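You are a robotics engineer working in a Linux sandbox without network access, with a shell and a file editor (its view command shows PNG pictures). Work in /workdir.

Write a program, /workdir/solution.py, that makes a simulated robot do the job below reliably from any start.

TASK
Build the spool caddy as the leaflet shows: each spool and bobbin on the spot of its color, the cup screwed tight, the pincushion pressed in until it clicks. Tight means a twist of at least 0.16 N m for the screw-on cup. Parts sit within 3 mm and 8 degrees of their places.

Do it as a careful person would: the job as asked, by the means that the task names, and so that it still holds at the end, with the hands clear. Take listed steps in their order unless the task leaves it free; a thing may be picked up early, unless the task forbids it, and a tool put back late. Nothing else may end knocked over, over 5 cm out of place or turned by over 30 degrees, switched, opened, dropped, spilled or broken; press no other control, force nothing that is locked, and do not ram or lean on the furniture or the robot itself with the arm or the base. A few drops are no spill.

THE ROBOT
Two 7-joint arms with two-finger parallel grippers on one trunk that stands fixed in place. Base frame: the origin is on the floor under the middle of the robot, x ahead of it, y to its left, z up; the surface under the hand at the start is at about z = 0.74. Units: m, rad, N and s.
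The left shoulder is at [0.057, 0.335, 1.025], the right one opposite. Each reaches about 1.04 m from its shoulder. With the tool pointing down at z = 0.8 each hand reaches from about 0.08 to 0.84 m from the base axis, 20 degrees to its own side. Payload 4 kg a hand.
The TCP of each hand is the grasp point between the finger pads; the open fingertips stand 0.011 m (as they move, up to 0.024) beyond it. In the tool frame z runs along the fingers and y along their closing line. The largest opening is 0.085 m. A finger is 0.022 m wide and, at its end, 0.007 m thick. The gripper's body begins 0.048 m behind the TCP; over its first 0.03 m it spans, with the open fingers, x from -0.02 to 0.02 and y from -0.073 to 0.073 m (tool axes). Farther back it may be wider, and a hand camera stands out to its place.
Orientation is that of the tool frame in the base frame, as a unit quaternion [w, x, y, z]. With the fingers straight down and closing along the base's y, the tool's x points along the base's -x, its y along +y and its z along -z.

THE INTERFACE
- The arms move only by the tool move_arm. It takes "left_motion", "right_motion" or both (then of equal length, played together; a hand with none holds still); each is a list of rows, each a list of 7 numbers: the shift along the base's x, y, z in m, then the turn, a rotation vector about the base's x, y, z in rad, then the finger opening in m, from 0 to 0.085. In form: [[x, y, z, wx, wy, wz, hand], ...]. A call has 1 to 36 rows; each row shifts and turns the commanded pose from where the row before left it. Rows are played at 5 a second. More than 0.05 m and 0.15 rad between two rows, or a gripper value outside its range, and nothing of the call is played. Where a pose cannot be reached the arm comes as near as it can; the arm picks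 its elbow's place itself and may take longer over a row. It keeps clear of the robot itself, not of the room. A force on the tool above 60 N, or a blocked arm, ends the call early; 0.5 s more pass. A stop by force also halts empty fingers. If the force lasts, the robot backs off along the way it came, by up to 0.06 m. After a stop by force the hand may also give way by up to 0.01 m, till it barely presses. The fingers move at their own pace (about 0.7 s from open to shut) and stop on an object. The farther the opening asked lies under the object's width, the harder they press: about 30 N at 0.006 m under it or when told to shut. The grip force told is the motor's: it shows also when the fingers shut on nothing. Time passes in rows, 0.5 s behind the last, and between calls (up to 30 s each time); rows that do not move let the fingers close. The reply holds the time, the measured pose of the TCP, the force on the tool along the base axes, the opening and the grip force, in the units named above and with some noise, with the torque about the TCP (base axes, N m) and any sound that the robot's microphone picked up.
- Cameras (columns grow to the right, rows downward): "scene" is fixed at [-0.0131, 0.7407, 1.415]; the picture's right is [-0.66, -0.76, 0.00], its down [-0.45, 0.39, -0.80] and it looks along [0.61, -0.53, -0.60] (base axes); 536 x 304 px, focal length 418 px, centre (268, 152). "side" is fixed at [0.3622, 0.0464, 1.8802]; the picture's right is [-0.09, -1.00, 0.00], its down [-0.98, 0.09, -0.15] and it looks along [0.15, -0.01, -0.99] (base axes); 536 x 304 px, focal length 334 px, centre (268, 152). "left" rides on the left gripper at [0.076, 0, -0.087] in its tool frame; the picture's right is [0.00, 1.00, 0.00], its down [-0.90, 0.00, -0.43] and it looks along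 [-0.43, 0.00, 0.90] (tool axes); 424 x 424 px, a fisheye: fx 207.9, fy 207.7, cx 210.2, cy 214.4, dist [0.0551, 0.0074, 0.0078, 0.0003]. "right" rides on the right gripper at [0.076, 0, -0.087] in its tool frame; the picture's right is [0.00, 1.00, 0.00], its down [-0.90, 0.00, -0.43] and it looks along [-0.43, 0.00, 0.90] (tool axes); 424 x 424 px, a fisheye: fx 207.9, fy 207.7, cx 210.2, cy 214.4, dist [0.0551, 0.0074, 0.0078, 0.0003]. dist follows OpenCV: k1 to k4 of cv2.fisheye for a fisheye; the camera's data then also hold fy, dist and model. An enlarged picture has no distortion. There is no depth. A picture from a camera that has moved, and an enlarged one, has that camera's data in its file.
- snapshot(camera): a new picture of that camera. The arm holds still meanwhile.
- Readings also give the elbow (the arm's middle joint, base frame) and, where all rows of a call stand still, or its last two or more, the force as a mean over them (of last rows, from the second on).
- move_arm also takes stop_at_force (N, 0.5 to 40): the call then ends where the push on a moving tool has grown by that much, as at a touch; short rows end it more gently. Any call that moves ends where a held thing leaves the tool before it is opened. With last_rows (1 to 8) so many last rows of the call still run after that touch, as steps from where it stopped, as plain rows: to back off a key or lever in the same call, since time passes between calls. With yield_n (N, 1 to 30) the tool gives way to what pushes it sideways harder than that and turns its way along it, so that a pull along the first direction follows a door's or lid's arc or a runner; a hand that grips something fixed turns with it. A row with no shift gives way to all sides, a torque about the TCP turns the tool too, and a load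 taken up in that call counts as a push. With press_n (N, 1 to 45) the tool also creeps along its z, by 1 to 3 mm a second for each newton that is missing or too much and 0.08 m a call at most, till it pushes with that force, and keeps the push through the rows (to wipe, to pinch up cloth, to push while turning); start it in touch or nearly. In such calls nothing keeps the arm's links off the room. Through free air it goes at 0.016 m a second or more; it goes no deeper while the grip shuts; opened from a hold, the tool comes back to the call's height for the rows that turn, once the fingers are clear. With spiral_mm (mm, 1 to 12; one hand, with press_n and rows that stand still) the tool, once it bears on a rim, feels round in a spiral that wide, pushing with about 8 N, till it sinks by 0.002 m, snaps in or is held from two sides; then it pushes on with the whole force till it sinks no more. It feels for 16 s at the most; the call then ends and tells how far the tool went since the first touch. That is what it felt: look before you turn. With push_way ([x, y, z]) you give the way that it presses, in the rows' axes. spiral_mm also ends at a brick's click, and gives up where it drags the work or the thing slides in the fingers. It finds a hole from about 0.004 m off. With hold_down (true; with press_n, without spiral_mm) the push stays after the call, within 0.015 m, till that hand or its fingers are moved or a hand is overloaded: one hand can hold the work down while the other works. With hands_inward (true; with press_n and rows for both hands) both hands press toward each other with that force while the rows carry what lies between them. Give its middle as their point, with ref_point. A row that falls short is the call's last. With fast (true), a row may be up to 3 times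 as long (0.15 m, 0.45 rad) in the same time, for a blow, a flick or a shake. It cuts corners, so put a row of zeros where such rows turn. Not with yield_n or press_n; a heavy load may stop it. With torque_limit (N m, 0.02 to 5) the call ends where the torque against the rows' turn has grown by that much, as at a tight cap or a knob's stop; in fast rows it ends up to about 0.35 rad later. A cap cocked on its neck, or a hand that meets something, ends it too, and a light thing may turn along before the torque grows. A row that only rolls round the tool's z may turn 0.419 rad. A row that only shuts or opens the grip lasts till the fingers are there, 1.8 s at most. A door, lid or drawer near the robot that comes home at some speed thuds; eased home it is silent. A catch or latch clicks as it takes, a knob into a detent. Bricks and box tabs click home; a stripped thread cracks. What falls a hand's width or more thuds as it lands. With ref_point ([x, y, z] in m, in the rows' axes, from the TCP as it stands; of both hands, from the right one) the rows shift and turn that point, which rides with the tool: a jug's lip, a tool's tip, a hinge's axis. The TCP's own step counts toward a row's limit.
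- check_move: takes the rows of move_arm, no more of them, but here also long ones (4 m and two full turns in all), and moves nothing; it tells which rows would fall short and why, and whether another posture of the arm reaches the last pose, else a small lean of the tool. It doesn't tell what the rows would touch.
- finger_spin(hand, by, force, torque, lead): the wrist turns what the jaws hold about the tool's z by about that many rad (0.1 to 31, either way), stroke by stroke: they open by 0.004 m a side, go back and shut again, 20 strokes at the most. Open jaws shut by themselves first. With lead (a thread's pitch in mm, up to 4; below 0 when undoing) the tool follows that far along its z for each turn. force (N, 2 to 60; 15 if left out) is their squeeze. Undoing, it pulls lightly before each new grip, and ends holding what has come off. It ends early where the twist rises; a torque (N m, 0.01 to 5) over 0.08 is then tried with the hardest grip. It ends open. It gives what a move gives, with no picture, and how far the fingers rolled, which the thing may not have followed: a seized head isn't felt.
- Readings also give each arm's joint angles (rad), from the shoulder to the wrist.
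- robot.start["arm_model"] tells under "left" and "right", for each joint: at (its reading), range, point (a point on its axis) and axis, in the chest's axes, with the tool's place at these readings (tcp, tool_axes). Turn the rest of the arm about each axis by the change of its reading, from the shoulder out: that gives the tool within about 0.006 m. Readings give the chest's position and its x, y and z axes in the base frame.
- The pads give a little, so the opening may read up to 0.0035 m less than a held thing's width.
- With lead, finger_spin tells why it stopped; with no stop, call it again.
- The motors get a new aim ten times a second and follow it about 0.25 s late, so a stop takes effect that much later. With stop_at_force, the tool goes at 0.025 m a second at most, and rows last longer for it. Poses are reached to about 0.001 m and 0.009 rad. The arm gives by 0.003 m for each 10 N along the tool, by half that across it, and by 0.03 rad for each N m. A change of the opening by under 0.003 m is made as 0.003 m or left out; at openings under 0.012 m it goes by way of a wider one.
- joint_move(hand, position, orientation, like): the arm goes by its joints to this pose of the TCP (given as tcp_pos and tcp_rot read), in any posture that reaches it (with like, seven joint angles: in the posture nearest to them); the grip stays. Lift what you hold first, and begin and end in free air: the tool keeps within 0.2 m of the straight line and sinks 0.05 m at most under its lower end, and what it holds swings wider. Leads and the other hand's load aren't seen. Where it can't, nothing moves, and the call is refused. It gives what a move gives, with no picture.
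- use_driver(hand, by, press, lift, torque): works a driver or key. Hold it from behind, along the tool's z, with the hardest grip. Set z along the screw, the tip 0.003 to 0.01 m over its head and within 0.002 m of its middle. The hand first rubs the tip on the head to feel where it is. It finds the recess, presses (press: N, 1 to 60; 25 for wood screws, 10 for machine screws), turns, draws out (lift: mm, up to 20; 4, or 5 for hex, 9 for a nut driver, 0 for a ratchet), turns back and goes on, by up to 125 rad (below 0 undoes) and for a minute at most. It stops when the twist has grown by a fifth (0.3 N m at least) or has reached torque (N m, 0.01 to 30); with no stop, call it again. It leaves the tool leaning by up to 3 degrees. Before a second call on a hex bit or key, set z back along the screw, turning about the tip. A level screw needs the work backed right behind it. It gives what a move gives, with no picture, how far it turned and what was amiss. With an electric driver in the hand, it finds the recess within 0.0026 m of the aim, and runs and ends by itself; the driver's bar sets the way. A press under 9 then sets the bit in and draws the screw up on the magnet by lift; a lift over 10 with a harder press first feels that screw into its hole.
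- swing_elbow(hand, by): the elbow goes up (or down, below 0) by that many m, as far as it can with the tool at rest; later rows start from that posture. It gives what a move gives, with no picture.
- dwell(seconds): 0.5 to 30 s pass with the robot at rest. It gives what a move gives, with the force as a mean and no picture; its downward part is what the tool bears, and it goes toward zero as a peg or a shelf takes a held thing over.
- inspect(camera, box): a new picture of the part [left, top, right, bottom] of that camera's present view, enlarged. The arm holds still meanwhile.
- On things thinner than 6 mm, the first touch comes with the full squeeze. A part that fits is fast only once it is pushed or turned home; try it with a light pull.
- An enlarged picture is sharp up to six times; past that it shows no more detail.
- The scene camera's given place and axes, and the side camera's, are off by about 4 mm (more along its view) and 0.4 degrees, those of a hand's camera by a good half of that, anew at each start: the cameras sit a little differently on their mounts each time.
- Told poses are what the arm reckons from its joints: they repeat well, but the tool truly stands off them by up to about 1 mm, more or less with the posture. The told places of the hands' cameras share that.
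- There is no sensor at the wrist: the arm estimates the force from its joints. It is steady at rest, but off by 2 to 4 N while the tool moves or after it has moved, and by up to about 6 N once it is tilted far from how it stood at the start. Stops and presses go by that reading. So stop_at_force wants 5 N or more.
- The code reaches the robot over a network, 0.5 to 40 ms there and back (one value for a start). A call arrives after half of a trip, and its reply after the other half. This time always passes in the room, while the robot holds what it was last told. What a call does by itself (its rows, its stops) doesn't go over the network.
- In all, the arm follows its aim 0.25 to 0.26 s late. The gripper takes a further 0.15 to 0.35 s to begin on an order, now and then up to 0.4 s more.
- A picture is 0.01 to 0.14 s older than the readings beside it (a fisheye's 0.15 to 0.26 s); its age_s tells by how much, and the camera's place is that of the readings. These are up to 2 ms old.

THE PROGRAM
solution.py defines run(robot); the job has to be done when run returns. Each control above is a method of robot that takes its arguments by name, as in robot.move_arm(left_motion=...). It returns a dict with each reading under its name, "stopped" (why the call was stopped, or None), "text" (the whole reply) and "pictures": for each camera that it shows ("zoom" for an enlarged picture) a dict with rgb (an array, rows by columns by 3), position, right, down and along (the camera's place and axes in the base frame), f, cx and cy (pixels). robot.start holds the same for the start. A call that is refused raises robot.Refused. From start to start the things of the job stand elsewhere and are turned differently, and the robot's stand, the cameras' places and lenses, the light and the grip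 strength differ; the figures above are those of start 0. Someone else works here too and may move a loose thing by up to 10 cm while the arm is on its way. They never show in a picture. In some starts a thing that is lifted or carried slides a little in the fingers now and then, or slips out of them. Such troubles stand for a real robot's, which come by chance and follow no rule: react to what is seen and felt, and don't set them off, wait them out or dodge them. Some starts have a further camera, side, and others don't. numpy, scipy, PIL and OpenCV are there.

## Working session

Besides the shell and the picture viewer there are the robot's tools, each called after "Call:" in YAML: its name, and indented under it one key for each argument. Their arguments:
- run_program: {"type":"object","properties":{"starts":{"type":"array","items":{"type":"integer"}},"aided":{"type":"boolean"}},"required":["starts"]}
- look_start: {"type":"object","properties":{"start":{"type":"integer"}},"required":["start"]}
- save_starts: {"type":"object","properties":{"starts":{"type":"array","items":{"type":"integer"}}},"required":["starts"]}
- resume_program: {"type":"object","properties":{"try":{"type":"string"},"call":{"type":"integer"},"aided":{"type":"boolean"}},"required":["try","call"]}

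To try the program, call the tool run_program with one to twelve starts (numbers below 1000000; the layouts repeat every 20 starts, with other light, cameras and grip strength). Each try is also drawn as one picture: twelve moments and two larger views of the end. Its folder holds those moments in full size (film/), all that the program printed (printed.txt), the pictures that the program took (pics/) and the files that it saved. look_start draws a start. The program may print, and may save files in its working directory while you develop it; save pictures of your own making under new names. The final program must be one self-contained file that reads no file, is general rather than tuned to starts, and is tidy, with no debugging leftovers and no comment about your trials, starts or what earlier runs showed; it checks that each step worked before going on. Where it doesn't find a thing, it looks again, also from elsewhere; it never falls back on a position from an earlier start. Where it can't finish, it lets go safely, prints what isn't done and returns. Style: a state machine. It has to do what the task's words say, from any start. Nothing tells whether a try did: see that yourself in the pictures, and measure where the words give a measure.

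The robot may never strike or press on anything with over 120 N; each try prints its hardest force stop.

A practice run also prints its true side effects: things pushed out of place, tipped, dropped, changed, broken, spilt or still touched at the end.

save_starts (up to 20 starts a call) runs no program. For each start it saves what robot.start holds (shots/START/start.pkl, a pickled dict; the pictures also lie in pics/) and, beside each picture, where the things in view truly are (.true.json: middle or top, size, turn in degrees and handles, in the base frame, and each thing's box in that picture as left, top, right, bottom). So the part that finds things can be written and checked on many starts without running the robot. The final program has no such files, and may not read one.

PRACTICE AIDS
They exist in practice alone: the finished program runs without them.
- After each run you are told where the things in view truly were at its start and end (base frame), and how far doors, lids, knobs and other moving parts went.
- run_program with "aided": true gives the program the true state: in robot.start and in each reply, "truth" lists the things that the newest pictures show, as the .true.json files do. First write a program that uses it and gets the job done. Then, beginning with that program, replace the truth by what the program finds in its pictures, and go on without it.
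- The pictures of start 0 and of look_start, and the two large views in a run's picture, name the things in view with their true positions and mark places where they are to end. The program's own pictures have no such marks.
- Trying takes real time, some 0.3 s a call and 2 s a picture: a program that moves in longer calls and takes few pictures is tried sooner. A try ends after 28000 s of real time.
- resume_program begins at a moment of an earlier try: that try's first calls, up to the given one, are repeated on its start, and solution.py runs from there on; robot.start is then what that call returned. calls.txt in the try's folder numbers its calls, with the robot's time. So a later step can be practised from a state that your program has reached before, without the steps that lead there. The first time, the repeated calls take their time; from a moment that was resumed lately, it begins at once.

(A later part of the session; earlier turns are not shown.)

```bash
cd /workdir && cat src/d_a_shape.py src/d_hand.py src/e_plan.py
```

```text
def hand_balls(opening):
    """The hand as balls (x, y, z, radius) in the tool frame."""
    half, tip = opening / 2 / MM, fingertip(opening) / MM
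    finger = [(x, half + 3.2, tip - 4.5, 4.5) for x in (-7, 0, 7)]
    finger += [(x, half + 6.5, tip - back, 7) for x in (-5, 5) for back in (16, 28)]
    for share in (0, 0.5, 1):
        finger.append((0, (1 - share) * (half + 14) + share * 60, (1 - share) * (tip - 46) - share * 75, 14))
        finger += [(x, (1 - share) * (half + 7) + share * 14, (1 - share) * (tip - 46) - share * 62, 7)
                   for x in (-13, 13)]
    body = [(0, 0, -78, 30), (0, 0, -135, 44), (0, 0, -215, 50), (0, 0, -300, 56), (-42, 0, -98, 21),
            (80, 0, -97, 22), (55, -24, -149, 27), (55, 24, -149, 27)]
    return np.array(finger + [(x, -y, z, r) for x, y, z, r in finger] + body) * MM


class Hand:
    """One arm with its gripper and its camera."""

    UPPER_ARM, FOREARM, SPAN, WRIST_TO_TCP = 0.4208, 0.3143, 0.718, 0.3095
    CAMERA_AT = np.array([0.076, 0.0, -0.087])

    def __init__(self, robot, name, readings):
        self.robot, self.name, self.readings = robot, name, readings
        self.side = 1 if name == "left" else -1
        self.shoulder = np.array([0.06, 0.33 * self.side, readings["chest position"][2]])
        self.opening = 0.085
        self.load = None    # the held part in the tool frame
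        self.mount = np.zeros(6)
        self.strained = False   # it is wound up at the shoulder, or did not get where it was sent
        self.lens = robot.start["pictures"][name]
        self.lens_axes = self.tool_axes().T @ camera_axes(self.lens)
        self.pose, self.axes = self.measured(), self.tool_axes()

    def read(self, what):
        return np.array(self.readings[f"{self.name}_{what}"], float)

    def tool_axes(self):
        w, x, y, z = self.read("tcp_rot")
        return Rotation.from_quat([x, y, z, w]).as_matrix()

    def measured(self):
        """The pose as read, with the heading counted along the wrist's range of turning."""
        at, axes = self.read("tcp_pos"), self.tool_axes()
        forearm = at - self.WRIST_TO_TCP * axes[:, 2] - self.read("elbow")
        rough = heading_of(forearm) - self.side * self.read("joint angles")[6]
        heading = rough + wrap(math.atan2(axes[0, 1], -axes[1, 1]) - rough)
        return np.array([*at, heading, math.atan2(axes[2, 0], -axes[2, 2])])

    def bearing(self, place):
        return heading_of(place - self.shoulder)

    def elbow_and_wrist(self, poses):
        """Both from the shoulder, with the elbow as high as it goes."""
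        wrist = poses[..., :3] - self.WRIST_TO_TCP * frames(poses)[..., 2] - self.shoulder
        span, way = np.linalg.norm(wrist, axis=-1, keepdims=True), unit(wrist)
        along = (self.UPPER_ARM ** 2 - self.FOREARM ** 2 + span ** 2) / (2 * span)
        rise = np.sqrt(np.maximum(self.UPPER_ARM ** 2 - along ** 2, 0))
        return way * along + unit(UP - way * way[..., 2:]) * rise, wrist

    def ease(self, poses):
        """Room left to the nearest joint limit or singular posture: below 0 a pose is not used."""
        axes = frames(poses)
        elbow, wrist = self.elbow_and_wrist(poses)
        span, forearm = np.linalg.norm(wrist, axis=-1), unit(wrist - elbow)
        hinge = unit(np.cross(axes[..., 2], forearm))
        bend = np.arccos(np.clip(dot(forearm, axes[..., 2]), -1, 1))
        twist = np.arccos(np.clip(dot(hinge, unit(np.cross(wrist, UP))), -1, 1))
        roll = np.arccos(np.clip(dot(hinge, axes[..., 1]), -1, 1))
        forward, outward = (wrist + self.shoulder)[..., 0], self.side * (wrist + self.shoulder)[..., 1]
        across = np.minimum(self.side * poses[..., 1], outward) + 0.3
        past_trunk = np.maximum(forward - 0.22, outward - 0.3)
        return np.min([10 * (self.SPAN - span), 10 * (span - 0.28), 10 * across, 10 * past_trunk,
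                       bend - 0.35, 1.9 - bend, 1.7 - twist, 2.6 - roll], axis=0)

    def within_reach(self, poses):
        """The poses, drawn in towards the shoulder as far as they have to be."""
        wrist = self.elbow_and_wrist(poses)[1]
        out = np.linalg.norm(wrist[..., :2], axis=-1, keepdims=True)
        excess = np.maximum(out - np.sqrt(self.SPAN ** 2 - wrist[..., 2:] ** 2), 0)
        return poses - excess / out * np.concatenate([wrist[..., :2], 0 * wrist], -1)

    def balls(self):
        balls = hand_balls(max(self.opening, float(self.read("opening"))))
        return balls if self.load is None else np.vstack([balls, load_balls(self.load)])

    def grips(self, part):
        return 0.6 * part.width < self.read("opening") < part.width + 4 * MM and self.read("grip_force") > 8

    def holding(self):
        """The held part as it stands now."""
        return self.load.moved(self.read("tcp_pos"), self.tool_axes(), np.zeros(3))

    def call(self, control, **arguments):
        reply = getattr(self.robot, control)(**arguments)
        self.readings.update(reply, heard=self.readings["heard"] + (reply.get("heard") or ""))
        return reply

    def follow_readings(self):
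        self.pose, self.axes = self.measured(), self.tool_axes()

    def move(self, *waypoints, opening=None, step=0.045, rest=1, **stops):
        """Goes through the waypoints in straight lines; returns why it was stopped, or None."""
        if opening is not None:
            self.opening = float(np.clip(opening, 0, 0.085))
        path = through([self.pose, *waypoints, *[waypoints[-1]] * rest], step, 0.14)
        path[:, :3] = path[0, :3] + (path[:, :3] - path[0, :3]).round(4)
        rows, axes = [], self.axes
        for shift, aim in zip(np.diff(path[:, :3], axis=0), frames(path[1:])):
            spin = Rotation.from_matrix(aim @ axes.T).as_rotvec()
            spin = spin.round(3) * (np.linalg.norm(spin) > 0.001)
            rows.append([*shift.round(4).tolist(), *spin.tolist(), self.opening])
            axes = turn(spin) @ axes
        for first in range(0, len(rows), 36):
            reply = self.call("move_arm", **{f"{self.name}_motion": rows[first:first + 36]}, **stops)
            if reply["stopped"] or "press_n" in stops:
                self.follow_readings()
                return reply["stopped"]
        self.pose, self.axes = path[-1], axes
        return None

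    def go(self, *waypoints, **options):
        """A move through free air, which has to arrive."""
        stopped = self.move(*waypoints, **options)
        if stopped:
            self.strained = "blocked" in stopped
            raise Trouble(f"the {self.name} arm {stopped.split(';')[0]}")
        self.strained = abs(self.read("joint angles")[0]) > 2.3
        off = self.measured() - self.pose
        if np.linalg.norm(off[:3]) > 1.3 * MM or np.linalg.norm(off[3:]) > 0.012:
            self.follow_readings()
        else:
            self.pose = self.pose + 0.3 * np.array([*off[:3], 0, 0])
        if np.linalg.norm(off[:3]) > 20 * MM or np.linalg.norm(off[3:]) > 0.1:
            self.strained = True
            raise Trouble(f"the {self.name} arm fell short of its pose")

    def raise_elbow(self):
        missing = self.shoulder[2] + self.elbow_and_wrist(self.pose)[0][2] - self.read("elbow")[2]
        if missing > 0.02:
            self.call("swing_elbow", hand=self.name, by=float(missing))

    def posture(self):
        return {key: self.read(name).tolist()
                for key, name in (("position", "tcp_pos"), ("orientation", "tcp_rot"), ("like", "joint angles"))}

    def unwind(self, posture):
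        """Goes by its joints from high over the table to a posture that it has had before."""
        self.strained = False
        self.move(at_height(self.pose, max(self.pose[2], posture["position"][2])))
        self.call("joint_move", hand=self.name, **posture)
        self.follow_readings()

    def look(self):
        return View(self.robot.snapshot(camera=self.name)["pictures"][self.name], self.mount)

    def expected_view(self):
        """The camera as it stands now, without taking a picture."""
        axes = self.tool_axes()
        right, down, along = (axes @ self.lens_axes).T
        position = self.read("tcp_pos") + axes @ self.CAMERA_AT
        return View({**self.lens, "position": position, "right": right, "down": down, "along": along},
                    self.mount)

    def zoom(self, points):
        """An enlarged picture that holds these points."""
        pixels = self.expected_view().project(points)
        size = self.lens["rgb"].shape[0]
        half = int(np.clip(np.ptp(pixels, axis=0).max() / 2 + 8, size / 12, size / 2))
        u, v = np.clip((pixels.min(0) + pixels.max(0)) / 2, half, size - half).astype(int).tolist()
        reply = self.robot.inspect(camera=self.name, box=[u - half, v - half, u + half, v + half])
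        return View(reply["pictures"]["zoom"], self.mount)


# ---------------------------------------------------------------- keeping clear and choosing grips

TILTS = (0.0, 0.12, 0.25, 0.4, 0.55, 0.7, 0.85, -0.2, -0.4)
STEEP_TILTS = np.arange(-0.6, 1.25, 0.1)
HEADINGS = np.linspace(-2.55, 2.55, 35)
TRAVEL_GAP, WORK_GAP, LIFT, MAY_BE_MOVED = 20 * MM, 1.5 * MM, 70 * MM, 0.1
DETOUR = 6              # the cost of putting a part down and taking it again
HANDY = (0.55, 0)       # the place on the table that both hands reach best
NOTHING = np.array([9, 9, 0, 0])


def posts(thing):
    """The thing as upright posts (x, y, radius, top) that stand on the table."""
    kind = thing.kind
    if kind is LEAFLET:
        spread = grid(np.linspace(0.1, 1, 7), np.linspace(-0.198, 0.198, 17))
        own = np.column_stack([spread[:, :1] * LEAFLET_SLOPE + spread[:, 1:] * [0, 1, 0] + 0.025 * UP,
                               np.full(len(spread), 0.02)])
    elif kind is RACK:
        own = np.array([(x, 0, RACK.height * MM, 0.028) for x in np.linspace(-0.07, 0.07, 7)])
    elif kind is BASE:
        own = np.array([(0, 0, k.height * MM, k.radius * MM) for k in (BASE, ROD)])
    elif kind is DECK:
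        own = np.array([(0, 0, DECK_PLATE, DECK.radius * MM), (0, 0, DECK.height * MM, DECK.grip_width / 2 * MM)]
                       + [(*(middle + BOBBIN.entry * MM * UP), 2.5 * MM) for middle, _ in spots(DECK)])
    else:
        aslant = math.sin(thing.lean)
        inset, count = aslant * kind.radius / 2, 2 + int(aslant * kind.height / kind.radius)
        own = np.array([(0, 0, height, kind.radius) for height in np.linspace(inset, kind.height - inset, count)]) * MM
    at = thing.point(own[:, :3])
    return np.column_stack([at[:, :2], own[:, 3], at[:, 2] + own[:, 3] * math.hypot(*thing.axis[:2])])


def load_balls(thing):
    """A held thing as balls, from its place in the tool frame."""
    kind = thing.kind
    size = min(kind.radius, kind.height / 2) * MM
    rims = [ring(kind.radius * MM - size, height, 1 if size == kind.radius * MM else 10)
            for height in np.linspace(size / 2, kind.height * MM - size, 3)]
    centres = thing.point(np.concatenate(rims))
    return np.column_stack([centres, np.full(len(centres), size)])


def ball_gaps(poses, balls, obstacles):
    """Level and upright distances from each ball's centre to each obstacle, for each pose."""
    centres = poses[..., None, :3] + balls[:, :3] @ frames(poses).swapaxes(-1, -2)
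    apart = np.linalg.norm(centres[..., None, :2] - obstacles[:, :2], axis=-1) - obstacles[:, 2]
    return np.maximum(apart, 0), centres[..., None, 2] - obstacles[:, 3]


def clearance(poses, balls, obstacles):
    apart, above = ball_gaps(poses, balls, obstacles)
    return (np.hypot(apart, np.maximum(above, 0)) - balls[:, 3:]).min((-1, -2))


def clear_height(poses, balls, obstacles, gap=TRAVEL_GAP):
    """The lowest height of the TCP at which each pose keeps this gap to everything."""
    apart, above = ball_gaps(poses, balls, np.vstack([obstacles, [0, 0, 9, TABLE]]))
    room = (balls[:, 3:] + gap) ** 2 - apart ** 2
    return poses[..., 2] + np.where(room > 0, np.sqrt(np.abs(room)) - above, -1).max((-1, -2))


def at_height(poses, height):
    raised = np.array(poses, float)
    raised[..., 2] = height
    return raised


def grip_spot(thing):
    """Where the lowest corners of the fingertips go for a grip."""
    kind = thing.kind
    if thing.upright:
        over_bobbins = 4 * (kind is DECK and thing.fitted)
        return thing.point((kind.tips_at + over_bobbins) * MM * UP)
    spot = thing.point(kind.tips_at * MM * UP) if kind is PIN and not thing.endwise else thing.middle
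    return at_height(spot, max(spot[2] - 10 * MM, thing.bottom + 0.7 * MM))


def grip_poses(thing, headings, tilt):
    """The hand on a part. A tilted hand takes it with the low corners of its pads."""
    poses = np.zeros(np.shape(headings) + (5,))
    poses[..., 3], poses[..., 4] = headings, tilt
    axes, corner = frames(poses), np.clip(16 * tilt, -7, 7) * MM
    poses[..., :3] = (grip_spot(thing) + (11 * MM - abs(corner)) * abs(math.sin(tilt)) * UP + corner * axes[..., 0]
                      - fingertip(thing.width) * axes[..., 2])
    return poses


def upright_tilt(load):
    """The tilt of the hand at which its load is upright."""
    return math.atan2(load.axis[0], -load.axis[2])


def put_poses(load, foot, headings):
    """The poses in which the load stands upright on this place."""
    poses = np.zeros(np.shape(headings) + (5,))
    poses[..., 3], poses[..., 4] = headings, upright_tilt(load)
    poses[..., :3] = foot - frames(poses) @ load.foot
    return poses


def in_tool_frame(thing, position, axes):
    return thing.moved(-position, axes.T, position)


def open_to(part):
    """The opening with which the fingers go round a part."""
    return part.width + 10 * MM


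def above(poses, balls, obstacles):
    """The poses, raised until the hand is free to travel."""
    return at_height(poses, np.maximum(clear_height(poses, balls, obstacles), poses[..., 2] + LIFT))


def pose_costs(hand, poses, thing, obstacles, opening=None):
    """How awkward each pose on a part is, with the way down to it; infinite where it won't do."""
    costs = np.full(len(poses), np.inf)
    usable = hand.ease(poses) > 0
    poses, balls = poses[usable], hand_balls(open_to(thing) if opening is None else opening)
    if not len(poses):
        return costs
    near = np.vstack([obstacles[np.linalg.norm(obstacles[:, :2] - thing.foot[:2], axis=1) < 0.4], NOTHING])
    gap = clearance(poses, balls, np.vstack([near[near[:, 3] > thing.bottom + 2 * MM], NOTHING]))
    gap[clear_height(poses, balls, near, 0.5 * MM) > poses[:, 2]] = 0
    top = np.maximum(above(poses, balls, near)[:, 2], poses[:, 2] + thing.kind.entry * MM + TRAVEL_GAP)
    ease = np.minimum(hand.ease(poses), hand.ease(at_height(poses, top)))
    costs[usable] = np.where((ease > 0) & (gap > WORK_GAP),
                             ramp(ease, 0.7, 0) ** 2 + 3 * ramp(gap, 18 * MM, 0) ** 2 + 1.2 * np.abs(poses[:, 4])
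                             + 0.03 * np.abs(poses[:, 3] - hand.bearing(thing.foot)), np.inf)
    return costs


def crossing(hand, goal, obstacles):
    """The lowest way over everything to a pose; the hand straightens up for it where it has to."""
    start, balls = hand.pose, hand.balls()
    upright = np.array([1, 1, 1, 1, 0])
    for corners in ([start, goal], [start, start * upright, goal * upright, goal]):
        line = straight = through(corners, 0.015, 0.14)
        for _ in range(2):
            needed = clear_height(line, balls, obstacles)
            if (line[:, 2] < needed).any():
                line = at_height(straight, np.maximum(straight[:, 2], needed.max()))
            line = hand.within_reach(line)
        if hand.ease(line).min() > -0.1:
            break
    return line


def viewpoint(hand, pose, thing, obstacles):
    """A place near the pose from which the camera sees the thing at a slant, past the fingers and their load."""
    backs, asides, turns = grid(np.arange(0, 0.15, 0.015), np.arange(-2, 3) * 0.045, [-0.6, 0, 0.6]).T
    poses, balls = pose + np.outer(turns, [0, 0, 0, 1, 0]), hand.balls()
    poses[:, :3] += asides[:, None] * level(poses[:, 3] + np.pi / 2) - backs[:, None] * level(poses[:, 3])
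    poses[:, 2] = np.maximum(above(poses, balls, obstacles)[:, 2], above(pose, balls, obstacles)[2])
    costs = 2.2 * backs + 12 * np.abs(asides) + 1.5 * np.abs(turns) + 20 * np.maximum(-hand.ease(poses), 0)
    balls = balls[balls[:, 2] > -0.045]
    points, to_balls = hull_points(thing), balls[:, :3] - hand.CAMERA_AT
    for i, axes in enumerate(frames(poses)):
        sights = unit((points - poses[i, :3]) @ axes - hand.CAMERA_AT)
        beside = np.linalg.norm(np.cross(sights[:, None], to_balls), axis=-1) - balls[:, 3]
        slant = np.linalg.norm((axes @ unit(sights.mean(0)))[:2])
        hidden = np.maximum(ramp(beside.min(1), 6 * MM, 0), ramp(sights @ hand.lens_axes[:, 2], 0.72, 0.6))
        costs[i] += 3 * hidden.mean() + ramp(slant, 0.28, 0.1)
    return poses[np.argmin(costs)]


def plan_look(hand, place, distance, side, obstacles):
    """The cost and the pose of a look at a place, from about this far off and with about this heading."""
    poses = grid([0], [0], [0], hand.bearing(place) + HEADINGS[::2], np.arange(-0.2, 0.9, 0.2))
    poses[:, :3] = place - frames(poses) @ [0.02, 0, distance]
    rise = np.maximum(clear_height(poses, hand.balls(), obstacles) - poses[:, 2], 0)
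    poses[:, 2] += rise
    slants = np.linalg.norm(unit(poses[:, :3] + frames(poses) @ hand.CAMERA_AT - place)[:, :2], axis=1)
    costs = (np.abs(poses[:, 3] - hand.bearing(place) - side) / 2 + np.abs(poses[:, 4]) + 10 * rise
             + 30 * np.maximum(0.2 - hand.ease(poses), 0) + 1.5 * ramp(slants, 0.3, 0.1) * (distance < 0.15))
    return costs.min(), hand.within_reach(poses[np.argmin(costs)])


@dataclass
class Plan:
    cost: float
    hand: Hand
    stance: Thing       # the part, with that end as its foot which is to go down
    pick: np.ndarray
    goal: Thing
    push: np.ndarray = None     # the way that the shut fingers go from there, if the part is only nudged


def ways_to_grip(hand, thing):
    """Runs of poses that all hold the thing alike, each with the thing as it is taken."""
    bearing, thing = hand.bearing(thing.foot), replace(thing, endwise=False)
    if thing.plumb:
        return [(thing, grip_poses(thing, bearing + HEADINGS, tilt))
                for tilt in (TILTS if thing.upright else STEEP_TILTS)]
    takes = [(thing, thing.axis)]
    if thing.kind in TWO_ENDED:
        takes.append((replace(thing, foot=thing.point(thing.kind.height * MM * UP), axis=-thing.axis), thing.axis))
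    if thing.kind in (PIN, SPOOL, BOBBIN):
        takes.append((replace(thing, endwise=True), np.cross(thing.axis, UP)))
    return [(taken, grip_poses(taken, [bearing + wrap(heading_of(side * way) - bearing)], tilt))
            for taken, way in takes for side in (1, -1) for tilt in STEEP_TILTS]


def plan_transfer(hands, thing, goals, obstacles):
    """The least awkward grip that takes the thing to one of the goals, or else to a free place; or None."""
    options = []
    for hand in hands:
        for stance, picks in ways_to_grip(hand, thing):
            costs = pose_costs(hand, picks, stance, obstacles)
            if not np.isfinite(costs).any():
                continue
            load = in_tool_frame(stance, picks[0, :3], frames(picks[0]))
            tilt = upright_tilt(load)
            left_over = 2 if stance.endwise else abs(tilt - np.clip(tilt, -0.45, 1.1)) * (thing.kind is not PIN)
            options.append(Plan(costs.min() + DETOUR + 5 * left_over, hand, stance, picks[np.argmin(costs)], goals[0]))
            for goal in [] if stance.endwise else goals:
                puts = put_poses(load, goal.foot, hand.bearing(goal.foot) + HEADINGS)
                total = (costs[:, None] + pose_costs(hand, puts, goal, obstacles)
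                         + turning_costs(thing, goal, puts[:, 3] - picks[:, 3:4])).min(1)
                options.append(Plan(total.min(), hand, stance, picks[np.argmin(total)], goal))
    return min(options, key=lambda plan: plan.cost, default=None)


def room_round(thing, obstacles):
    own, others = posts(thing), obstacles[obstacles[:, 3] > thing.bottom + 2 * MM]
    return (np.linalg.norm(own[:, None, :2] - others[:, :2], axis=-1) - own[:, 2:3] - others[:, 2]).min(initial=1)


def pushing_poses(hand, thing, way):
    """Poses that have the shut fingertips just behind the thing, and just over what it lies on."""
    bearing, aside = hand.bearing(thing.foot), np.cross(way, UP)
    headings = bearing + wrap(heading_of(way) + np.arange(4) * np.pi / 2 - bearing)
    poses = np.vstack([grid([x], [y], [0], headings, np.arange(-0.25, 1, 0.25))
                       for x, y, _ in thing.middle + np.outer([0, -6 * MM, 6 * MM], aside)])
    poses[:, :3] -= fingertip(0) * frames(poses)[..., 2]
    poses[:, 2] = clear_height(poses, hand_balls(0), [[0, 0, 9, thing.bottom]], MM)
    for _ in range(30):
        poses[clearance(poses, hand_balls(0), posts(thing)) < 2 * MM, :3] -= 3 * MM * way
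    return poses


def plan_nudge(hands, thing, goals, obstacles):
    """The push with shut fingertips after which the thing is best gripped, or else nearer to the robot; or None."""
    options, least_room = [], min(room_round(thing, obstacles), 0) - 3 * MM
    for angle in [] if thing.fitted else np.arange(16) * np.pi / 8:
        way, costs = level(heading_of(thing.axis) + angle), dict.fromkeys(hands, 0)
        starts = {hand: pushing_poses(hand, thing, way) for hand in hands}
        for length in np.arange(9) / 100:
            pushed = replace(thing, foot=thing.foot + length * way)
            for hand in hands:
                poses = starts[hand] + [*(length * way), 0, 0]
                costs[hand] = np.maximum(costs[hand], pose_costs(hand, poses, thing, obstacles, opening=0))
            hand = min(hands, key=lambda hand: costs[hand].min())
            if room_round(pushed, obstacles) < least_room or not np.isfinite(costs[hand].min()):
                break
            if length in (0.02, 0.04, 0.08):
                sequel = plan_transfer(hands, pushed, goals[:1], obstacles)
                cost = sequel.cost if sequel else 30 + 300 * np.linalg.norm(pushed.foot[:2] - HANDY)
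                cost += costs[hand].min() + 3 * abs(math.sin(2 * angle)) * (not thing.plumb)
                options.append(Plan(cost, hand, thing, starts[hand][np.argmin(costs[hand])], goals[0],
                                    (length + 4 * MM) * way))
    return min(options, key=lambda plan: plan.cost, default=None)


def turning_costs(thing, goal, turns):
    return 0.03 * np.abs(turns) + 0.8 * np.abs(wrap(thing.yaw + turns - goal.yaw)) * (thing.kind is DECK)


def plan_put(hand, goal, obstacles):
    """The least awkward pose in which the held part stands on the goal's place, or None."""
    puts = put_poses(hand.load, goal.foot, hand.bearing(goal.foot) + np.linspace(*HEADINGS[[0, -1]], 171))
    costs = pose_costs(hand, puts, goal, obstacles) + turning_costs(hand.holding(), goal, puts[:, 3] - hand.pose[3])
    return puts[np.argmin(costs)] if np.isfinite(costs.min()) and not hand.load.endwise else None


def plan_set_down(hand, places, obstacles):
    """A pose that has the held part on one of the places, as nearly upright as can be. A pin is laid flat."""
    load, options = hand.load, []
    wanted = upright_tilt(load)
    if load.endwise:
        wanted = 0.0
    elif load.kind is PIN:
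        wanted -= math.copysign(np.pi / 2, wanted + 0.4)
    for place in places:
        for tilt in np.clip(wanted, *STEEP_TILTS[[0, -1]]) * np.array([1, 0.85, 0.7, 0.5, 0.2]):
            poses = grid([0], [0], [0], hand.bearing(place) + HEADINGS, [tilt])
            poses[:, :3] = place - frames(poses) @ load.middle
            sample = load.moved(poses[0, :3], frames(poses[0]), np.zeros(3))
            poses[:, 2] = np.maximum(poses[:, 2] + TABLE - sample.bottom,
                                     clear_height(poses, hand_balls(open_to(load)), [NOTHING], MM))
            costs = pose_costs(hand, poses, replace(load, foot=place, axis=UP), obstacles) + 5 * abs(tilt - wanted)
            options.append((costs.min(), poses[np.argmin(costs)]))
    cost, pose = min(options, key=lambda option: option[0])
    if not np.isfinite(cost):
        raise Trouble("there is no room to put it down")
    return pose


def plan_strokes(hands, part, obstacles):
    """The hand and the longest run of its poses round a part on the rod, by rising heading."""
    runs = []
    for hand in hands:
        for tilt in TILTS:
            poses = grip_poses(part, hand.bearing(part.foot) + HEADINGS, tilt)
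            costs = pose_costs(hand, poses, part, obstacles)
            edges = np.flatnonzero(np.diff(np.concatenate([[0], costs < 1.9 + 1.2 * abs(tilt), [0]])))
            runs += [(min(last - first, 24) - 8 * costs[first:last].min(), hand, poses[first:last])
                     for first, last in edges.reshape(-1, 2) if last - first > 3]
    if not runs:
        raise Trouble(f"there is no room to turn the {part}")
    return max(runs, key=lambda run: run[0])[1:]
```

```bash
cd /workdir && cat src/b_view.py src/c_find.py src/c_measure.py; cat dev/inject.py
```

```text
def camera_axes(picture):
    u, _, vt = np.linalg.svd(np.column_stack([picture["right"], picture["down"], picture["along"]]))
    return u @ vt


class View:
    """A picture with its camera, corrected for how the camera sits on its mount."""

    def __init__(self, picture, mount):
        self.picture, self.rgb = picture, picture["rgb"]
        self.told_axes, self.told_place = camera_axes(picture), np.array(picture["position"], float)
        self.centre = np.array([picture["cx"], picture["cy"]]) - 0.5
        self.focal = np.array([picture["f"], picture.get("fy", picture["f"])])
        self.fisheye = picture.get("model") == "fisheye"
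        self.remount(mount)

    def remount(self, mount):
        self.place = self.told_place + self.told_axes @ mount[:3]
        self.axes = self.told_axes @ turn(mount[3:])
        return self

    def lens_radius(self, angle):
        return angle * np.polyval([*self.picture["dist"][::-1], 1], angle ** 2)

    def project(self, points):
        seen = (points - self.place) @ self.axes
        if not self.fisheye:
            return self.centre + self.focal * seen[..., :2] / seen[..., 2:]
        off = np.maximum(np.hypot(seen[..., :1], seen[..., 1:2]), 1e-9)
        radius = self.lens_radius(np.arctan2(off, seen[..., 2:]))
        return self.centre + self.focal * seen[..., :2] * radius / off

    def rays(self, pixels):
        flat = (pixels - self.centre) / self.focal
        radius = np.linalg.norm(flat, axis=-1, keepdims=True)
        angles = np.linspace(0, 1.5, 300)
        angle = np.interp(radius, self.lens_radius(angles), angles) if self.fisheye else np.arctan(radius)
        return np.concatenate([unit(flat) * np.sin(angle), np.cos(angle)], -1) @ self.axes.T

    def on_level(self, pixels, height):
        """Where the rays of these pixels meet a level plane."""
        rays = self.rays(pixels)
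        return self.place + rays * (height - self.place[2]) / np.minimum(rays[..., 2:], -1e-3)


# ---------------------------------------------------------------- finding things by their colours

# hue from and to in degrees, and the strengths at which a paint begins, is full and ends
PAINTS = {
    "red": (-14, 25, 0.2, 0.42, 9), "purple": (40, 80, 0.13, 0.3, 9), "blue": (96, 150, 0.17, 0.3, 9),
    "green": (165, 240, 0.08, 0.2, 9), "yellow": (-100, -72, 0.15, 0.4, 9),
    "wood": (-105, -42, 0.07, 0.16, 0.7), "walnut": (-55, 30, 0.07, 0.16, 0.6),
    "paper": (75, 135, 0.03, 0.09, 0.4),
}
LIKE_ENOUGH, FAINTLY_LIKE = 0.33, 0.2
WHOLE_TABLE = np.array([(0.16, 1.08), (-0.8, 0.83)])


def ramp(x, zero, one):
    return np.clip((x - zero) / (one - zero), 0, 1)


def chroma(rgb):
    logs = np.log(rgb + 4.0)
    return np.stack([logs[..., 0] - logs[..., 1], logs[..., 2] - logs[..., 1]], -1)


def table_tint(views):
    """The colour that the table has for one camera."""
    spread = np.stack(np.meshgrid(np.linspace(0.34, 0.95, 40), np.linspace(-0.55, 0.55, 70), [TABLE]), -1)
    samples = []
    for view in views:
        u, v = view.project(spread.reshape(-1, 3)).round().astype(int).T
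        clear = (u > 40) & (u < 384) & (v > 40) & (v < 235)
        samples.append(view.rgb[v[clear], u[clear]])
    samples = np.concatenate(samples)
    return np.median(chroma(samples[samples.max(1) < 248]), axis=0)


class Painted:
    """A wide picture sorted into paints, with a mask of what is still open to explanation."""

    def __init__(self, view, tint):
        self.view = view
        rgb = cv2.GaussianBlur(view.rgb.astype(np.float32), (0, 0), 0.7)
        colour = chroma(rgb) - tint
        hue, strength = np.degrees(np.arctan2(colour[..., 1], colour[..., 0])), np.hypot(*colour.T).T
        self.paint = {}
        for name, (low, high, begins, full, ends) in PAINTS.items():
            outside = np.abs((hue - (low + high) / 2 + 180) % 360 - 180) - (high - low) / 2
            self.paint[name] = (ramp(outside, 10, 0) * ramp(strength, begins, full)
                                * ramp(strength, 1.3 * ends, ends))
        near_red = cv2.dilate(self.paint["red"], np.ones((15, 15), np.uint8))
        self.paint["felt on wood"] = np.maximum(self.paint["red"], self.paint["wood"] * near_red)
        daylight = rgb[..., 0] / (cv2.medianBlur(view.rgb[..., 0].copy(), 41) + 1.0)
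        self.paint["green"] *= ramp(daylight, 1.35, 1.1)
        streaks = cv2.morphologyEx(-colour[..., 1].astype(np.float32), cv2.MORPH_TOPHAT, np.ones((9, 9), np.uint8))
        self.paint["brass"] = ramp(streaks, 0.08, 0.3) * ramp(np.abs(hue + 80), 45, 25)
        light = rgb[..., 1] / np.median(rgb[60:230, 60:-60, 1])
        self.paint["table"] = ramp(strength, 0.22, 0.12) * ramp(light, 0.4, 0.55)
        black = (light < 0.42) & (strength < 0.35)
        black[:225], black[-1] = False, True
        patches = cv2.connectedComponents(black.astype(np.uint8))[1]
        hand = cv2.dilate((patches == patches[-1, 0]).astype(np.uint8), np.ones((7, 7), np.uint8))
        self.open = (hand == 0) & (cv2.erode(light, np.ones((3, 3), np.uint8)) > 0.08)
        self.open[0] = self.open[330:] = self.open[:, [0, -1]] = False

    def cover(self, points):
        """Takes the outline of these points out of further searches."""
        points = points[(points - self.view.place) @ self.view.axes[:, 2] > 0]
        if len(points):
            hull = cv2.convexHull(self.view.project(points).round().astype(np.int32))
            self.open &= cv2.fillConvexPoly(np.zeros(self.open.shape, np.uint8), hull, 1) == 0

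    def sums(self, paint, points):
        """How much of a paint lies at the points, and what share of them is in view."""
        u, v = np.moveaxis(self.view.project(points).round().astype(int), -1, 0)
        u, v = np.clip(u, 0, self.open.shape[1] - 1), np.clip(v, 0, self.open.shape[0] - 1)
        seen = self.open[v, u]
        return np.array([(self.paint[paint][v, u] * seen).mean(-1), seen.mean(-1)])


def rectangle(half_x, half_y, count=8):
    along = np.linspace(-0.95, 0.95, count)
    sides = [(x, y) for edge in (-1, 1) for step in along for x, y in ((edge, step), (step, edge))]
    return np.array([(x * half_x, y * half_y, 0) for x, y in sides])


def on_leaflet(margin):
    flat = rectangle(0.5 + margin / 0.3, LEAFLET.radius * MM + margin)
    return (0.5 + flat[:, :1]) * LEAFLET_SLOPE + flat * [0, 1, 0]


def flat_pattern(thing):
    """(paint, points that show it, points that do not) in the thing's own frame."""
    kind = thing.kind
    if kind is LEAFLET:
        return [("paper", np.concatenate([on_leaflet(-0.006), on_leaflet(-0.014)]),
                 np.concatenate([on_leaflet(0.006), on_leaflet(0.014)]))]
    if kind is RACK:
        top = RACK.height * MM * UP
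        inside = np.concatenate([rectangle(0.087, 0.021), rectangle(0.087, 0.021) + top])
        return [("wood", inside, np.concatenate([rectangle(0.096, 0.031), rectangle(0.096, 0.031) + top]))]
    return [(colour, ring(0.65 * radius, 0, 8, middle), ring(1.4 * radius, 0, 8, middle))
            for colour, (middle, radius) in zip(COLOURS, thing.discs())]


def paint_of(thing):
    return {PIN: "brass", CUSHION: "felt on wood"}.get(thing.kind, thing.colour)


def solid_pattern(thing, eye, feet, axes):
    """Points inside and just outside the outline that a cylinder has for this eye."""
    radius, low, high = np.array(thing.kind.bulk) * MM
    middle = feet + axes * thing.kind.middle
    sight = unit(middle - eye)
    across = unit(np.cross(sight, axes) + 1e-9)
    angles = (np.arange(14)[:, None] + 0.5) * 2 * np.pi / 14
    out = across[:, None] * np.cos(angles) + np.cross(across, sight)[:, None] * np.sin(angles)
    axes = axes[:, None]
    edge = (axes * np.clip(1.5 * np.sin(angles), -1, 1) * (high - low) / 2
            + radius * unit(out - axes * dot(out, axes)[..., None]))
    middle = middle[:, None]
    return [(paint_of(thing), np.concatenate([middle + 0.55 * edge, middle + 0.85 * edge], 1),
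             middle + edge + out * (2 * MM + 0.012 * np.linalg.norm(middle - eye, axis=-1, keepdims=True)))]


def likeness(thing, pictures, guesses, floor=bare_table):
    """How well the pictures show the thing at each guess (x, y, lean, yaw): about 0.7 where it is."""
    feet, axes = stances(thing.kind, guesses, floor)
    totals = 0
    for picture in pictures:
        if thing.kind.bulk:
            pattern = solid_pattern(thing, picture.view.place, feet, axes)
        else:
            pattern = [(paint, placed(inside, feet, guesses[:, 3]), placed(outside, feet, guesses[:, 3]))
                       for paint, inside, outside in flat_pattern(thing)]
        totals = totals + np.array([[picture.sums(paint, inside), picture.sums(paint, outside),
                                     picture.sums("table", outside)]
                                    for paint, inside, outside in pattern])
    shares = totals[:, :, 0] / (totals[:, :, 1] + 0.08 * len(pictures))
    borne = np.where(floor(guesses[:, :2]) > TABLE, 1, ramp(shares[0, 2], 0.1, 0.45)) if thing.kind.bulk else 1
    return (shares[:, 0] - shares[:, 1]).mean(0) * borne


def grid(*axes):
    return np.stack(np.meshgrid(*axes, indexing="ij"), -1).reshape(-1, len(axes))


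def hints(thing, pictures, guesses, floor):
    """The guesses at which a few points show the right paint, and a few points round them do not."""
    kind = thing.kind
    if kind.bulk:
        marks = [(paint_of(thing), ring(0.6 * kind.bulk[0] * MM, 0, 3), 1200)]
    else:
        marks = [(paint, inside[::len(inside) // 4 + 1], keep)
                 for (paint, inside, _), keep in zip(flat_pattern(thing)[::3], (6000, 1500))]
    for paint, points, keep in marks:
        scores = np.zeros(len(guesses))
        for sign, spread, most in ((1, 0, 10 * keep), (-0.5, 0.045, keep)):
            feet, axes = stances(kind, guesses, floor)
            probes = placed(points + spread * unit(points - points.mean(0)), feet + axes * kind.middle, guesses[:, 3])
            shown, seen = sum(picture.sums(paint, probes) for picture in pictures)
            scores = scores + sign * shown / (seen + 0.08 * len(pictures))
            best = np.argsort(-scores)[:most]
            guesses, scores = guesses[best], scores[best]
    return guesses


def search(thing, pictures, floor=bare_table, leans=(0,), area=WHOLE_TABLE):
    """The likeness and the guess (x, y, lean, yaw) with which the pictures show the thing best."""
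    kind = thing.kind
    step = {LEAFLET: 0.012, RACK: 0.012, BASE: 0.012, PIN: 0.003}.get(kind, 0.006)
    yaws = np.arange(-0.4, 0.41, 0.08) if kind is LEAFLET else np.arange(30 if kind in (BASE, DECK) else 15) * np.pi / 15
    guesses = grid(*[np.arange(*span, step) for span in area], leans, [0] if kind.bulk else yaws)
    guesses = hints(thing, pictures, guesses, floor)
    lying = guesses[guesses[:, 2] > 0][:400]
    guesses = np.vstack([guesses, *[lying + [0, 0, 0, yaw] for yaw in yaws[1:]]])
    nudges = grid(*[[-step, 0, step]] * 2, [0], [-1, 0, 1] * np.diff(yaws[:2]))
    for scale in (0.5, 0.25, 0.12, 0):
        scores = likeness(thing, pictures, guesses, floor)
        best = guesses[np.argsort(-scores)[:12]]
        guesses = (best[:, None] + nudges * scale).reshape(-1, 4)
    return scores.max(), best[0]


def ways_to_lie(thing, guess, floor):
    """The thing as the guess has it, and in all other ways in which it may lie there."""
    kind = thing.kind
    return [replace(supposed(thing, (*guess[:2], lean, guess[3] + i * np.pi / 8), floor), yaw=guess[3])
            for lean in kind.rests for i in range(1 if lean in (0, np.pi) else 8 if kind in TWO_ENDED else 16)]


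def hull_points(thing):
    """Points whose outline is that of the thing."""
    kind = thing.kind
    if kind is LEAFLET:
        return placed(on_leaflet(0.004), thing.foot, thing.yaw)
    if kind is RACK:
        top = rectangle(0.091, 0.027, 20)
        return placed(np.concatenate([top, top + RACK.height * MM * UP]), thing.foot, thing.yaw)
    heights = {DECK: (0, DECK_PLATE), ROD: (ROD.profile[0][1] * MM, ROD.height * MM)}.get(kind, (0, kind.height * MM))
    return thing.point(np.concatenate([ring(kind.radius * MM + MM, height, 20) for height in heights]))


def is_gone(thing, pictures):
    """Whether the pictures show bare table where the thing should stand."""
    points = hull_points(thing)
    inside = points.mean(0) + (points - points.mean(0)) * (0.5 if thing.kind.bulk else 0.8)
    bare, seen = sum(picture.sums("table", inside) for picture in pictures)
    return (seen > 0.6 and bare > (0.6 if thing.kind.bulk else 0.15) * seen
            and search(thing, pictures, area=thing.foot[:2, None] + [-0.006, 0.007])[0] < 0.2)


def find_all(things, pictures):
    """Places things that stand on the table, the surest first. Those that do not show count as lost."""
    for kinds in ((LEAFLET,), (BASE,), (DECK,), (RACK,), (CUSHION, CUP, COLUMN, SPOOL), (BOBBIN,)):
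        found = {thing: search(thing, pictures) for thing in things if thing.kind in kinds}
        while found:
            thing = max(found, key=lambda t: found[t][0])
            score, guess = found.pop(thing)
            thing.foot, thing.lost = None, True
            if likeness(thing, pictures, guess[None])[0] < score - 0.1:
                found[thing] = search(thing, pictures)
            elif score > LIKE_ENOUGH:
                thing.take_place_of(supposed(thing, guess, bare_table))
                thing.lost = False
                for picture in pictures:
                    picture.cover(hull_points(thing))


# ---------------------------------------------------------------- measuring things by their edges

SEEN, FAIRLY_SEEN, WELL_SEEN = 0.3, 0.45, 0.55      # shares of a thing's edges that are found


def contours(thing, eye):
    """Points on the edges that this eye sees of the thing, and their directions, in its own frame."""
    kind = thing.kind
    eye = (eye - thing.foot) @ thing.frame()
    circles = [(height * MM * UP, radius * MM) for radius, height in kind.rims]
    points, ways = [], []
    for middle, radius in circles + (thing.discs() if kind in (BASE, DECK) else []):
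        around = np.linspace(0, 2 * np.pi, int(np.clip(7 * radius / MM, 18, 40)), endpoint=False)
        points.append(middle + radius * level(around))
        ways.append(level(around + np.pi / 2))
    if not kind.profile:
        return np.concatenate(points), np.concatenate(ways)
    radii, heights = np.array(kind.profile).T * MM
    stations = np.arange(heights[0] + MM, heights[-1], max(np.ptp(heights) / 24, 1.5 * MM))[:, None]
    widths, wider = (np.interp(stations + rise, heights, radii) for rise in (0, 1e-5))
    slopes = (wider - widths) / 1e-5
    cosines = (widths + slopes * (eye[2] - stations)) / (math.hypot(*eye[:2]) + 1e-9)
    grazed = (np.abs(cosines[:, 0]) < 0.9) & (kind is not CUSHION or not thing.upright)     # its lobes are uneven
    for side in (-1, 1):
        out = level(heading_of(eye) + side * np.arccos(cosines[grazed, 0]))
        points.append(widths[grazed] * out + stations[grazed] * UP)
        ways.append(unit(slopes[grazed] * out + UP))
    points, ways = np.concatenate(points), np.concatenate(ways)
    sights = points[:, None] + unit(eye - points)[:, None] * np.arange(1, 100, 1.5)[:, None] * MM
    solid = np.interp(sights[..., 2], heights, radii, left=0, right=0) - 0.2 * MM
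    seen = (np.hypot(sights[..., 0], sights[..., 1]) > solid).all(1) & (points[:, 2] >= thing.sunk)
    return points[seen], ways[seen]


def sample(image, pixels):
    pixels = pixels.astype(np.float32)
    return cv2.remap(image, pixels[..., 0], pixels[..., 1], cv2.INTER_LINEAR, borderMode=cv2.BORDER_REPLICATE)


def shades(view, blur):
    return cv2.GaussianBlur(np.sqrt(view.rgb / np.float32(view.rgb.mean())), (0, 0), blur)


def edge_tensor(view, blur):
    image = shades(view, blur)
    gx, gy = (cv2.Sobel(image, cv2.CV_32F, *order) * blur / 8 for order in ((1, 0), (0, 1)))
    return np.stack([dot(gx, gx), dot(gx, gy), dot(gy, gy)], -1)


def edge_support(tensor, pixels, normals):
    """For each set of pixels: how much edge runs through them across their normals."""
    tensor, (nx, ny) = sample(tensor, pixels), normals.T
    across = dot(tensor, np.stack([nx * nx, 2 * nx * ny, ny * ny], -1))
    along = tensor[..., 0] + tensor[..., 2] - across
    return ((across - along) / (across + along + 0.03 ** 2)).mean(-1)


def nearest_edges(image, pixels, normals, reach):
    """How far along each normal the strongest edge lies, and how steep it is."""
    steps = np.arange(-reach - 1.5, reach + 1.6, 0.5)
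    lines = pixels[:, None] + steps[:, None] * normals[:, None]
    aside = normals[:, None, ::-1] * [1, -1]
    shade = sum(sample(image, lines + k * aside) for k in (-2, 0, 2)) / 3
    slope = np.linalg.norm(shade[:, 4:] - shade[:, :-4], axis=-1) / 2
    before, here, after = slope[:, :-2], slope[:, 1:-1], slope[:, 2:]
    peaks = here * (here >= before) * (here > after) * (1 - 0.4 * np.abs(steps[3:-3]) / reach)
    best = np.arange(len(pixels)), peaks.argmax(1)
    bend = np.minimum(before[best] - 2 * here[best] + after[best], -1e-9)
    offsets = steps[3:-3][best[1]] + np.clip(0.25 * (before[best] - after[best]) / bend, -0.5, 0.5)
    return offsets, peaks[best]


@dataclass
class Measurement:
    thing: Thing
    quality: float      # share of the expected edges that are there, less a little for being far off
    view: View
    points: np.ndarray  # the edges that were found: in the thing's frame, in the picture, and their normals
    pixels: np.ndarray
    normals: np.ndarray


def best_of(measurements):
    return max(measurements, key=lambda measurement: measurement.quality)


class Fit:
    """Lays a thing's edges on those of an enlarged picture.

    Each freedom is a shift and a turn about the pivot by which the thing is likely to be off.
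    It is searched through to 2.5 times that size.
    """

    def __init__(self, view, thing, freedoms, pivot):
        self.view, self.thing, self.freedoms, self.pivot = view, thing, np.array(freedoms), pivot
        self.image, self.tensors = shades(view, 1.0), {}

    def moved(self, amounts):
        motion = amounts @ self.freedoms
        return self.thing.moved(motion[:3], turn(motion[3:]), self.pivot)

    def outline(self, amounts):
        """The edge points that are in the picture, their pixels, their normals and how the freedoms move them."""
        view, guess = self.view, self.moved(amounts)
        points, ways = contours(guess, view.place)
        pixels = view.project(guess.point(points))
        normals = unit(view.project(guess.point(points + 1e-4 * ways)) - pixels)[:, ::-1] * [1, -1]
        slopes = np.array([view.project(self.moved(amounts + 0.1 * step).point(points)) - pixels
                           for step in np.eye(len(amounts))]) * 10
        inside = ((pixels > 3) & (pixels < view.rgb.shape[0] - 4)).all(1)
        if inside.sum() < 20:
            raise Trouble(f"the {self.thing} is out of the picture")
        return points[inside], pixels[inside], normals[inside], slopes[:, inside]

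    def candidates(self, amounts, span, most, keep):
        """The best peaks of edge support in a grid of at most so many trials round these amounts."""
        _, pixels, normals, slopes = self.outline(amounts)
        sweeps, step = span * np.percentile(np.abs(dot(slopes, normals)), 80, axis=1), 2.0
        while np.prod(2 * np.round(sweeps / step) + 1) > most:
            step *= 1.1
        counts = np.round(sweeps / step)
        cells = grid(*[np.arange(-count, count + 1) for count in counts])
        trials, blur = cells * span / np.maximum(counts, 1), round(min(0.6 * step, 5), 1)
        if blur not in self.tensors:
            self.tensors[blur] = edge_tensor(self.view, blur)
        support = edge_support(self.tensors[blur], pixels + np.tensordot(trials, slopes, 1), normals)
        support -= 0.004 * dot(trials, trials)
        for _ in range(keep):
            best = np.argmax(support)
            support[np.abs(cells - cells[best]).max(1) < 1.5] = -np.inf
            yield amounts + trials[best]

    def refined(self, amounts):
        """Least squares from these amounts on."""
        amounts = next(self.candidates(amounts, 0.3, 400, 1))
        for reach in (4, 3, 2):
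            points, pixels, normals, slopes = self.outline(amounts)
            offsets, steepness = nearest_edges(self.image, pixels, normals, reach)
            pulls, change = dot(slopes, normals).T, np.zeros(len(amounts))
            for _ in range(6):
                misses = offsets - pulls @ change
                weights = ramp(steepness, 0.004, 0.02) / (1 + (misses / 0.7) ** 2) / 1.5 ** 2
                change = np.linalg.solve(pulls.T @ (weights[:, None] * pulls) + np.eye(len(amounts)),
                                         pulls.T @ (weights * offsets) - amounts)
            amounts = amounts + change
        good = (np.abs(misses) < 1.5) & (steepness > 0.008)
        return Measurement(self.moved(amounts), good.mean() - 0.008 * amounts @ amounts, self.view, points[good],
                           (pixels + offsets[:, None] * normals)[good], normals[good])

    def best(self):
        unmoved = np.zeros(len(self.freedoms))
        starts = [unmoved, *self.candidates(unmoved, 2.5, 20000, 6)]
        return best_of(map(self.refined, starts))


def shift(way, size):
    return np.concatenate([size * MM * np.asarray(way, float), np.zeros(3)])


def spin(axis, size):
    return np.concatenate([np.zeros(3), size * np.asarray(axis, float)])


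def measure_standing(view, thing, doubt, height_doubt, turn_doubt=0.04):
    """Measures a thing that stands or lies within about 2.5 times the doubts (mm, rad) of its place."""
    kind, pivot = thing.kind, thing.middle
    propped = kind is DECK and thing.lean > 0.05
    freedoms = [shift(X, doubt), shift(Y, doubt), shift(UP, 2 * doubt if propped else height_doubt)]
    if kind in (BASE, DECK):
        freedoms += [spin(thing.axis, 0.015 * doubt)] + [spin(X, 0.06), spin(Y, 0.06)] * propped
    elif thing.sunk and kind is PIN:
        pivot = thing.foot + thing.sunk / 2 * UP
        freedoms += [spin(X, 0.04), spin(Y, 0.04)]
    elif kind is CUSHION and thing.plumb and not thing.upright:
        freedoms += [spin(X, 0.08), spin(Y, 0.08)]
    elif not thing.upright:
        freedoms.append(spin(UP, turn_doubt))
        if kind not in TWO_ENDED:
            freedoms.append(spin(level(heading_of(thing.axis) + np.pi / 2), 0.06))
    found = Fit(view, thing, freedoms, pivot).best()
    if kind is CUSHION and not thing.upright:
        found.quality -= 0.4 * felt_on_foot(view, found.thing)
    return found


def felt_on_foot(view, cushion):
    """How much of the pincushion's wooden foot shows red, as it does if it lies the other way round."""
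    points = contours(cushion, view.place)[0]
    pixels = view.project(cushion.point(at_height(points, 4 * MM)))
    red = sample(chroma(view.rgb)[..., 0].astype(np.float32), pixels[None])[0] > 0.6
    return np.average(red, weights=(points[:, 2] < 2 * MM) + 1e-6)


def measure_held(view, thing, pads, closing):
    """Measures a thing between the pads: first as if it had slid a little, then as if it had slid far."""
    pivot = thing.foot + thing.axis * dot(pads - thing.foot, thing.axis)
    for scale in (1, 2.5):
        freedoms = [shift(thing.axis, 4 * scale), shift(np.cross(closing, thing.axis), scale), shift(closing, 0.7),
                    spin(UP if thing.kind is DECK else closing, 0.035 * scale)]
        found = Fit(view, thing, freedoms, pivot).best()
        if found.quality > WELL_SEEN:
            break
    return found


def camera_mount(measurements):
    """How a hand's camera sits, from measurements of the base with the hand turned differently.

    Returns the mount's shift and turn, and the base.
    """
    base = measurements[0].thing
    doubts = np.concatenate([[0.01, 0.01, 0.0003, 0.1], [0.003] * 3, [0.005] * 3,
                             np.tile([0.0003] * 3 + [0.0007] * 3, len(measurements))])

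    def standing(x):
        return replace(base, foot=np.array([*base.foot[:2], TABLE]) + x[:3], yaw=base.yaw + x[3], axis=UP)

    def misses(scaled):
        x = scaled * doubts
        return np.concatenate([scaled] + [
            dot(m.view.remount(x[4:10] + own).project(standing(x).point(m.points)) - m.pixels, m.normals) / 0.6
            for m, own in zip(measurements, x[10:].reshape(-1, 6))])

    x = least_squares(misses, np.zeros(len(doubts))).x * doubts
    return x[4:10], standing(x)


ODDS={PIN:0.5,SPOOL:0.5,BOBBIN:0.5,COLUMN:.7,DECK:.7,CUP:.7,CUSHION:.7}; AGAIN={}; SKIP=()
def inject(job,rec):
    """Practice only: lets go of carried parts now and then, to exercise the recovery."""
    rng=np.random.default_rng(int(rec.start['left_tcp_pos'][0]*1e4)); sc=job.scene; fate={}; again=Counter(); real=rec.__getattr__('move_arm')
    def move_arm(**k):
        h=job.hand; key=h.name+'_motion'; part=job.part
        if h.load and (part not in fate or (fate[part] is None and job.state=='grip' and again[part]<AGAIN.get(part.kind,0))):
            p=ODDS.get(part.kind,0); again[part]+=part in fate
            fate[part]=rng.choice(['grip','aim','insert'],p=[0.2,0.75,0.05]) if rng.uniform()<p else None
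        if h.load and fate[part]==job.state:
            fate[part]=None; rows=k[key]; n=len(rows) if job.state=='grip' else rng.integers(1,len(rows)+1)
            rows=rows[:n]; w=part.width+0.008; m=min(n,3)
            rows=[r[:6]+[w if i>=n-m else r[6]] for i,r in enumerate(rows)]+[[0]*6+[w]]*(2 if n<34 else 0)
            real(**{key:rows}); r=real(**{key:[[0]*7]}); say('   INJECTED',part,job.state)
            return dict(r,stopped='stopped: let go for practice')
        return real(**k)
    rec.move_arm=move_arm
    _finish=job.finish
    def finish():
        step=next((s for s in sc.steps if not job.done.issuperset(s)),[])
        left=[p for p in step if p not in job.done]
        if left and left[0].kind in (PIN,SPOOL,BOBBIN) and not sc.base.lost:
            for p in left:
                print('GAVE UP',p,None if p.foot is None else np.round(p.point(p.kind.middle*UP),3),np.round(p.axis,2),'lost' if p.lost else '',job.setbacks[p]); job.done.add(p); job.setbacks[p]=PATIENCE
                if p.kind is PIN: job.done.add(sc.spools[COLOURS.index(p.colour)])
            return State.CHOOSE
        return _finish()
    job.finish=finish
    for p in sc.parts:
        if p.kind in SKIP: job.done.add(p)
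```

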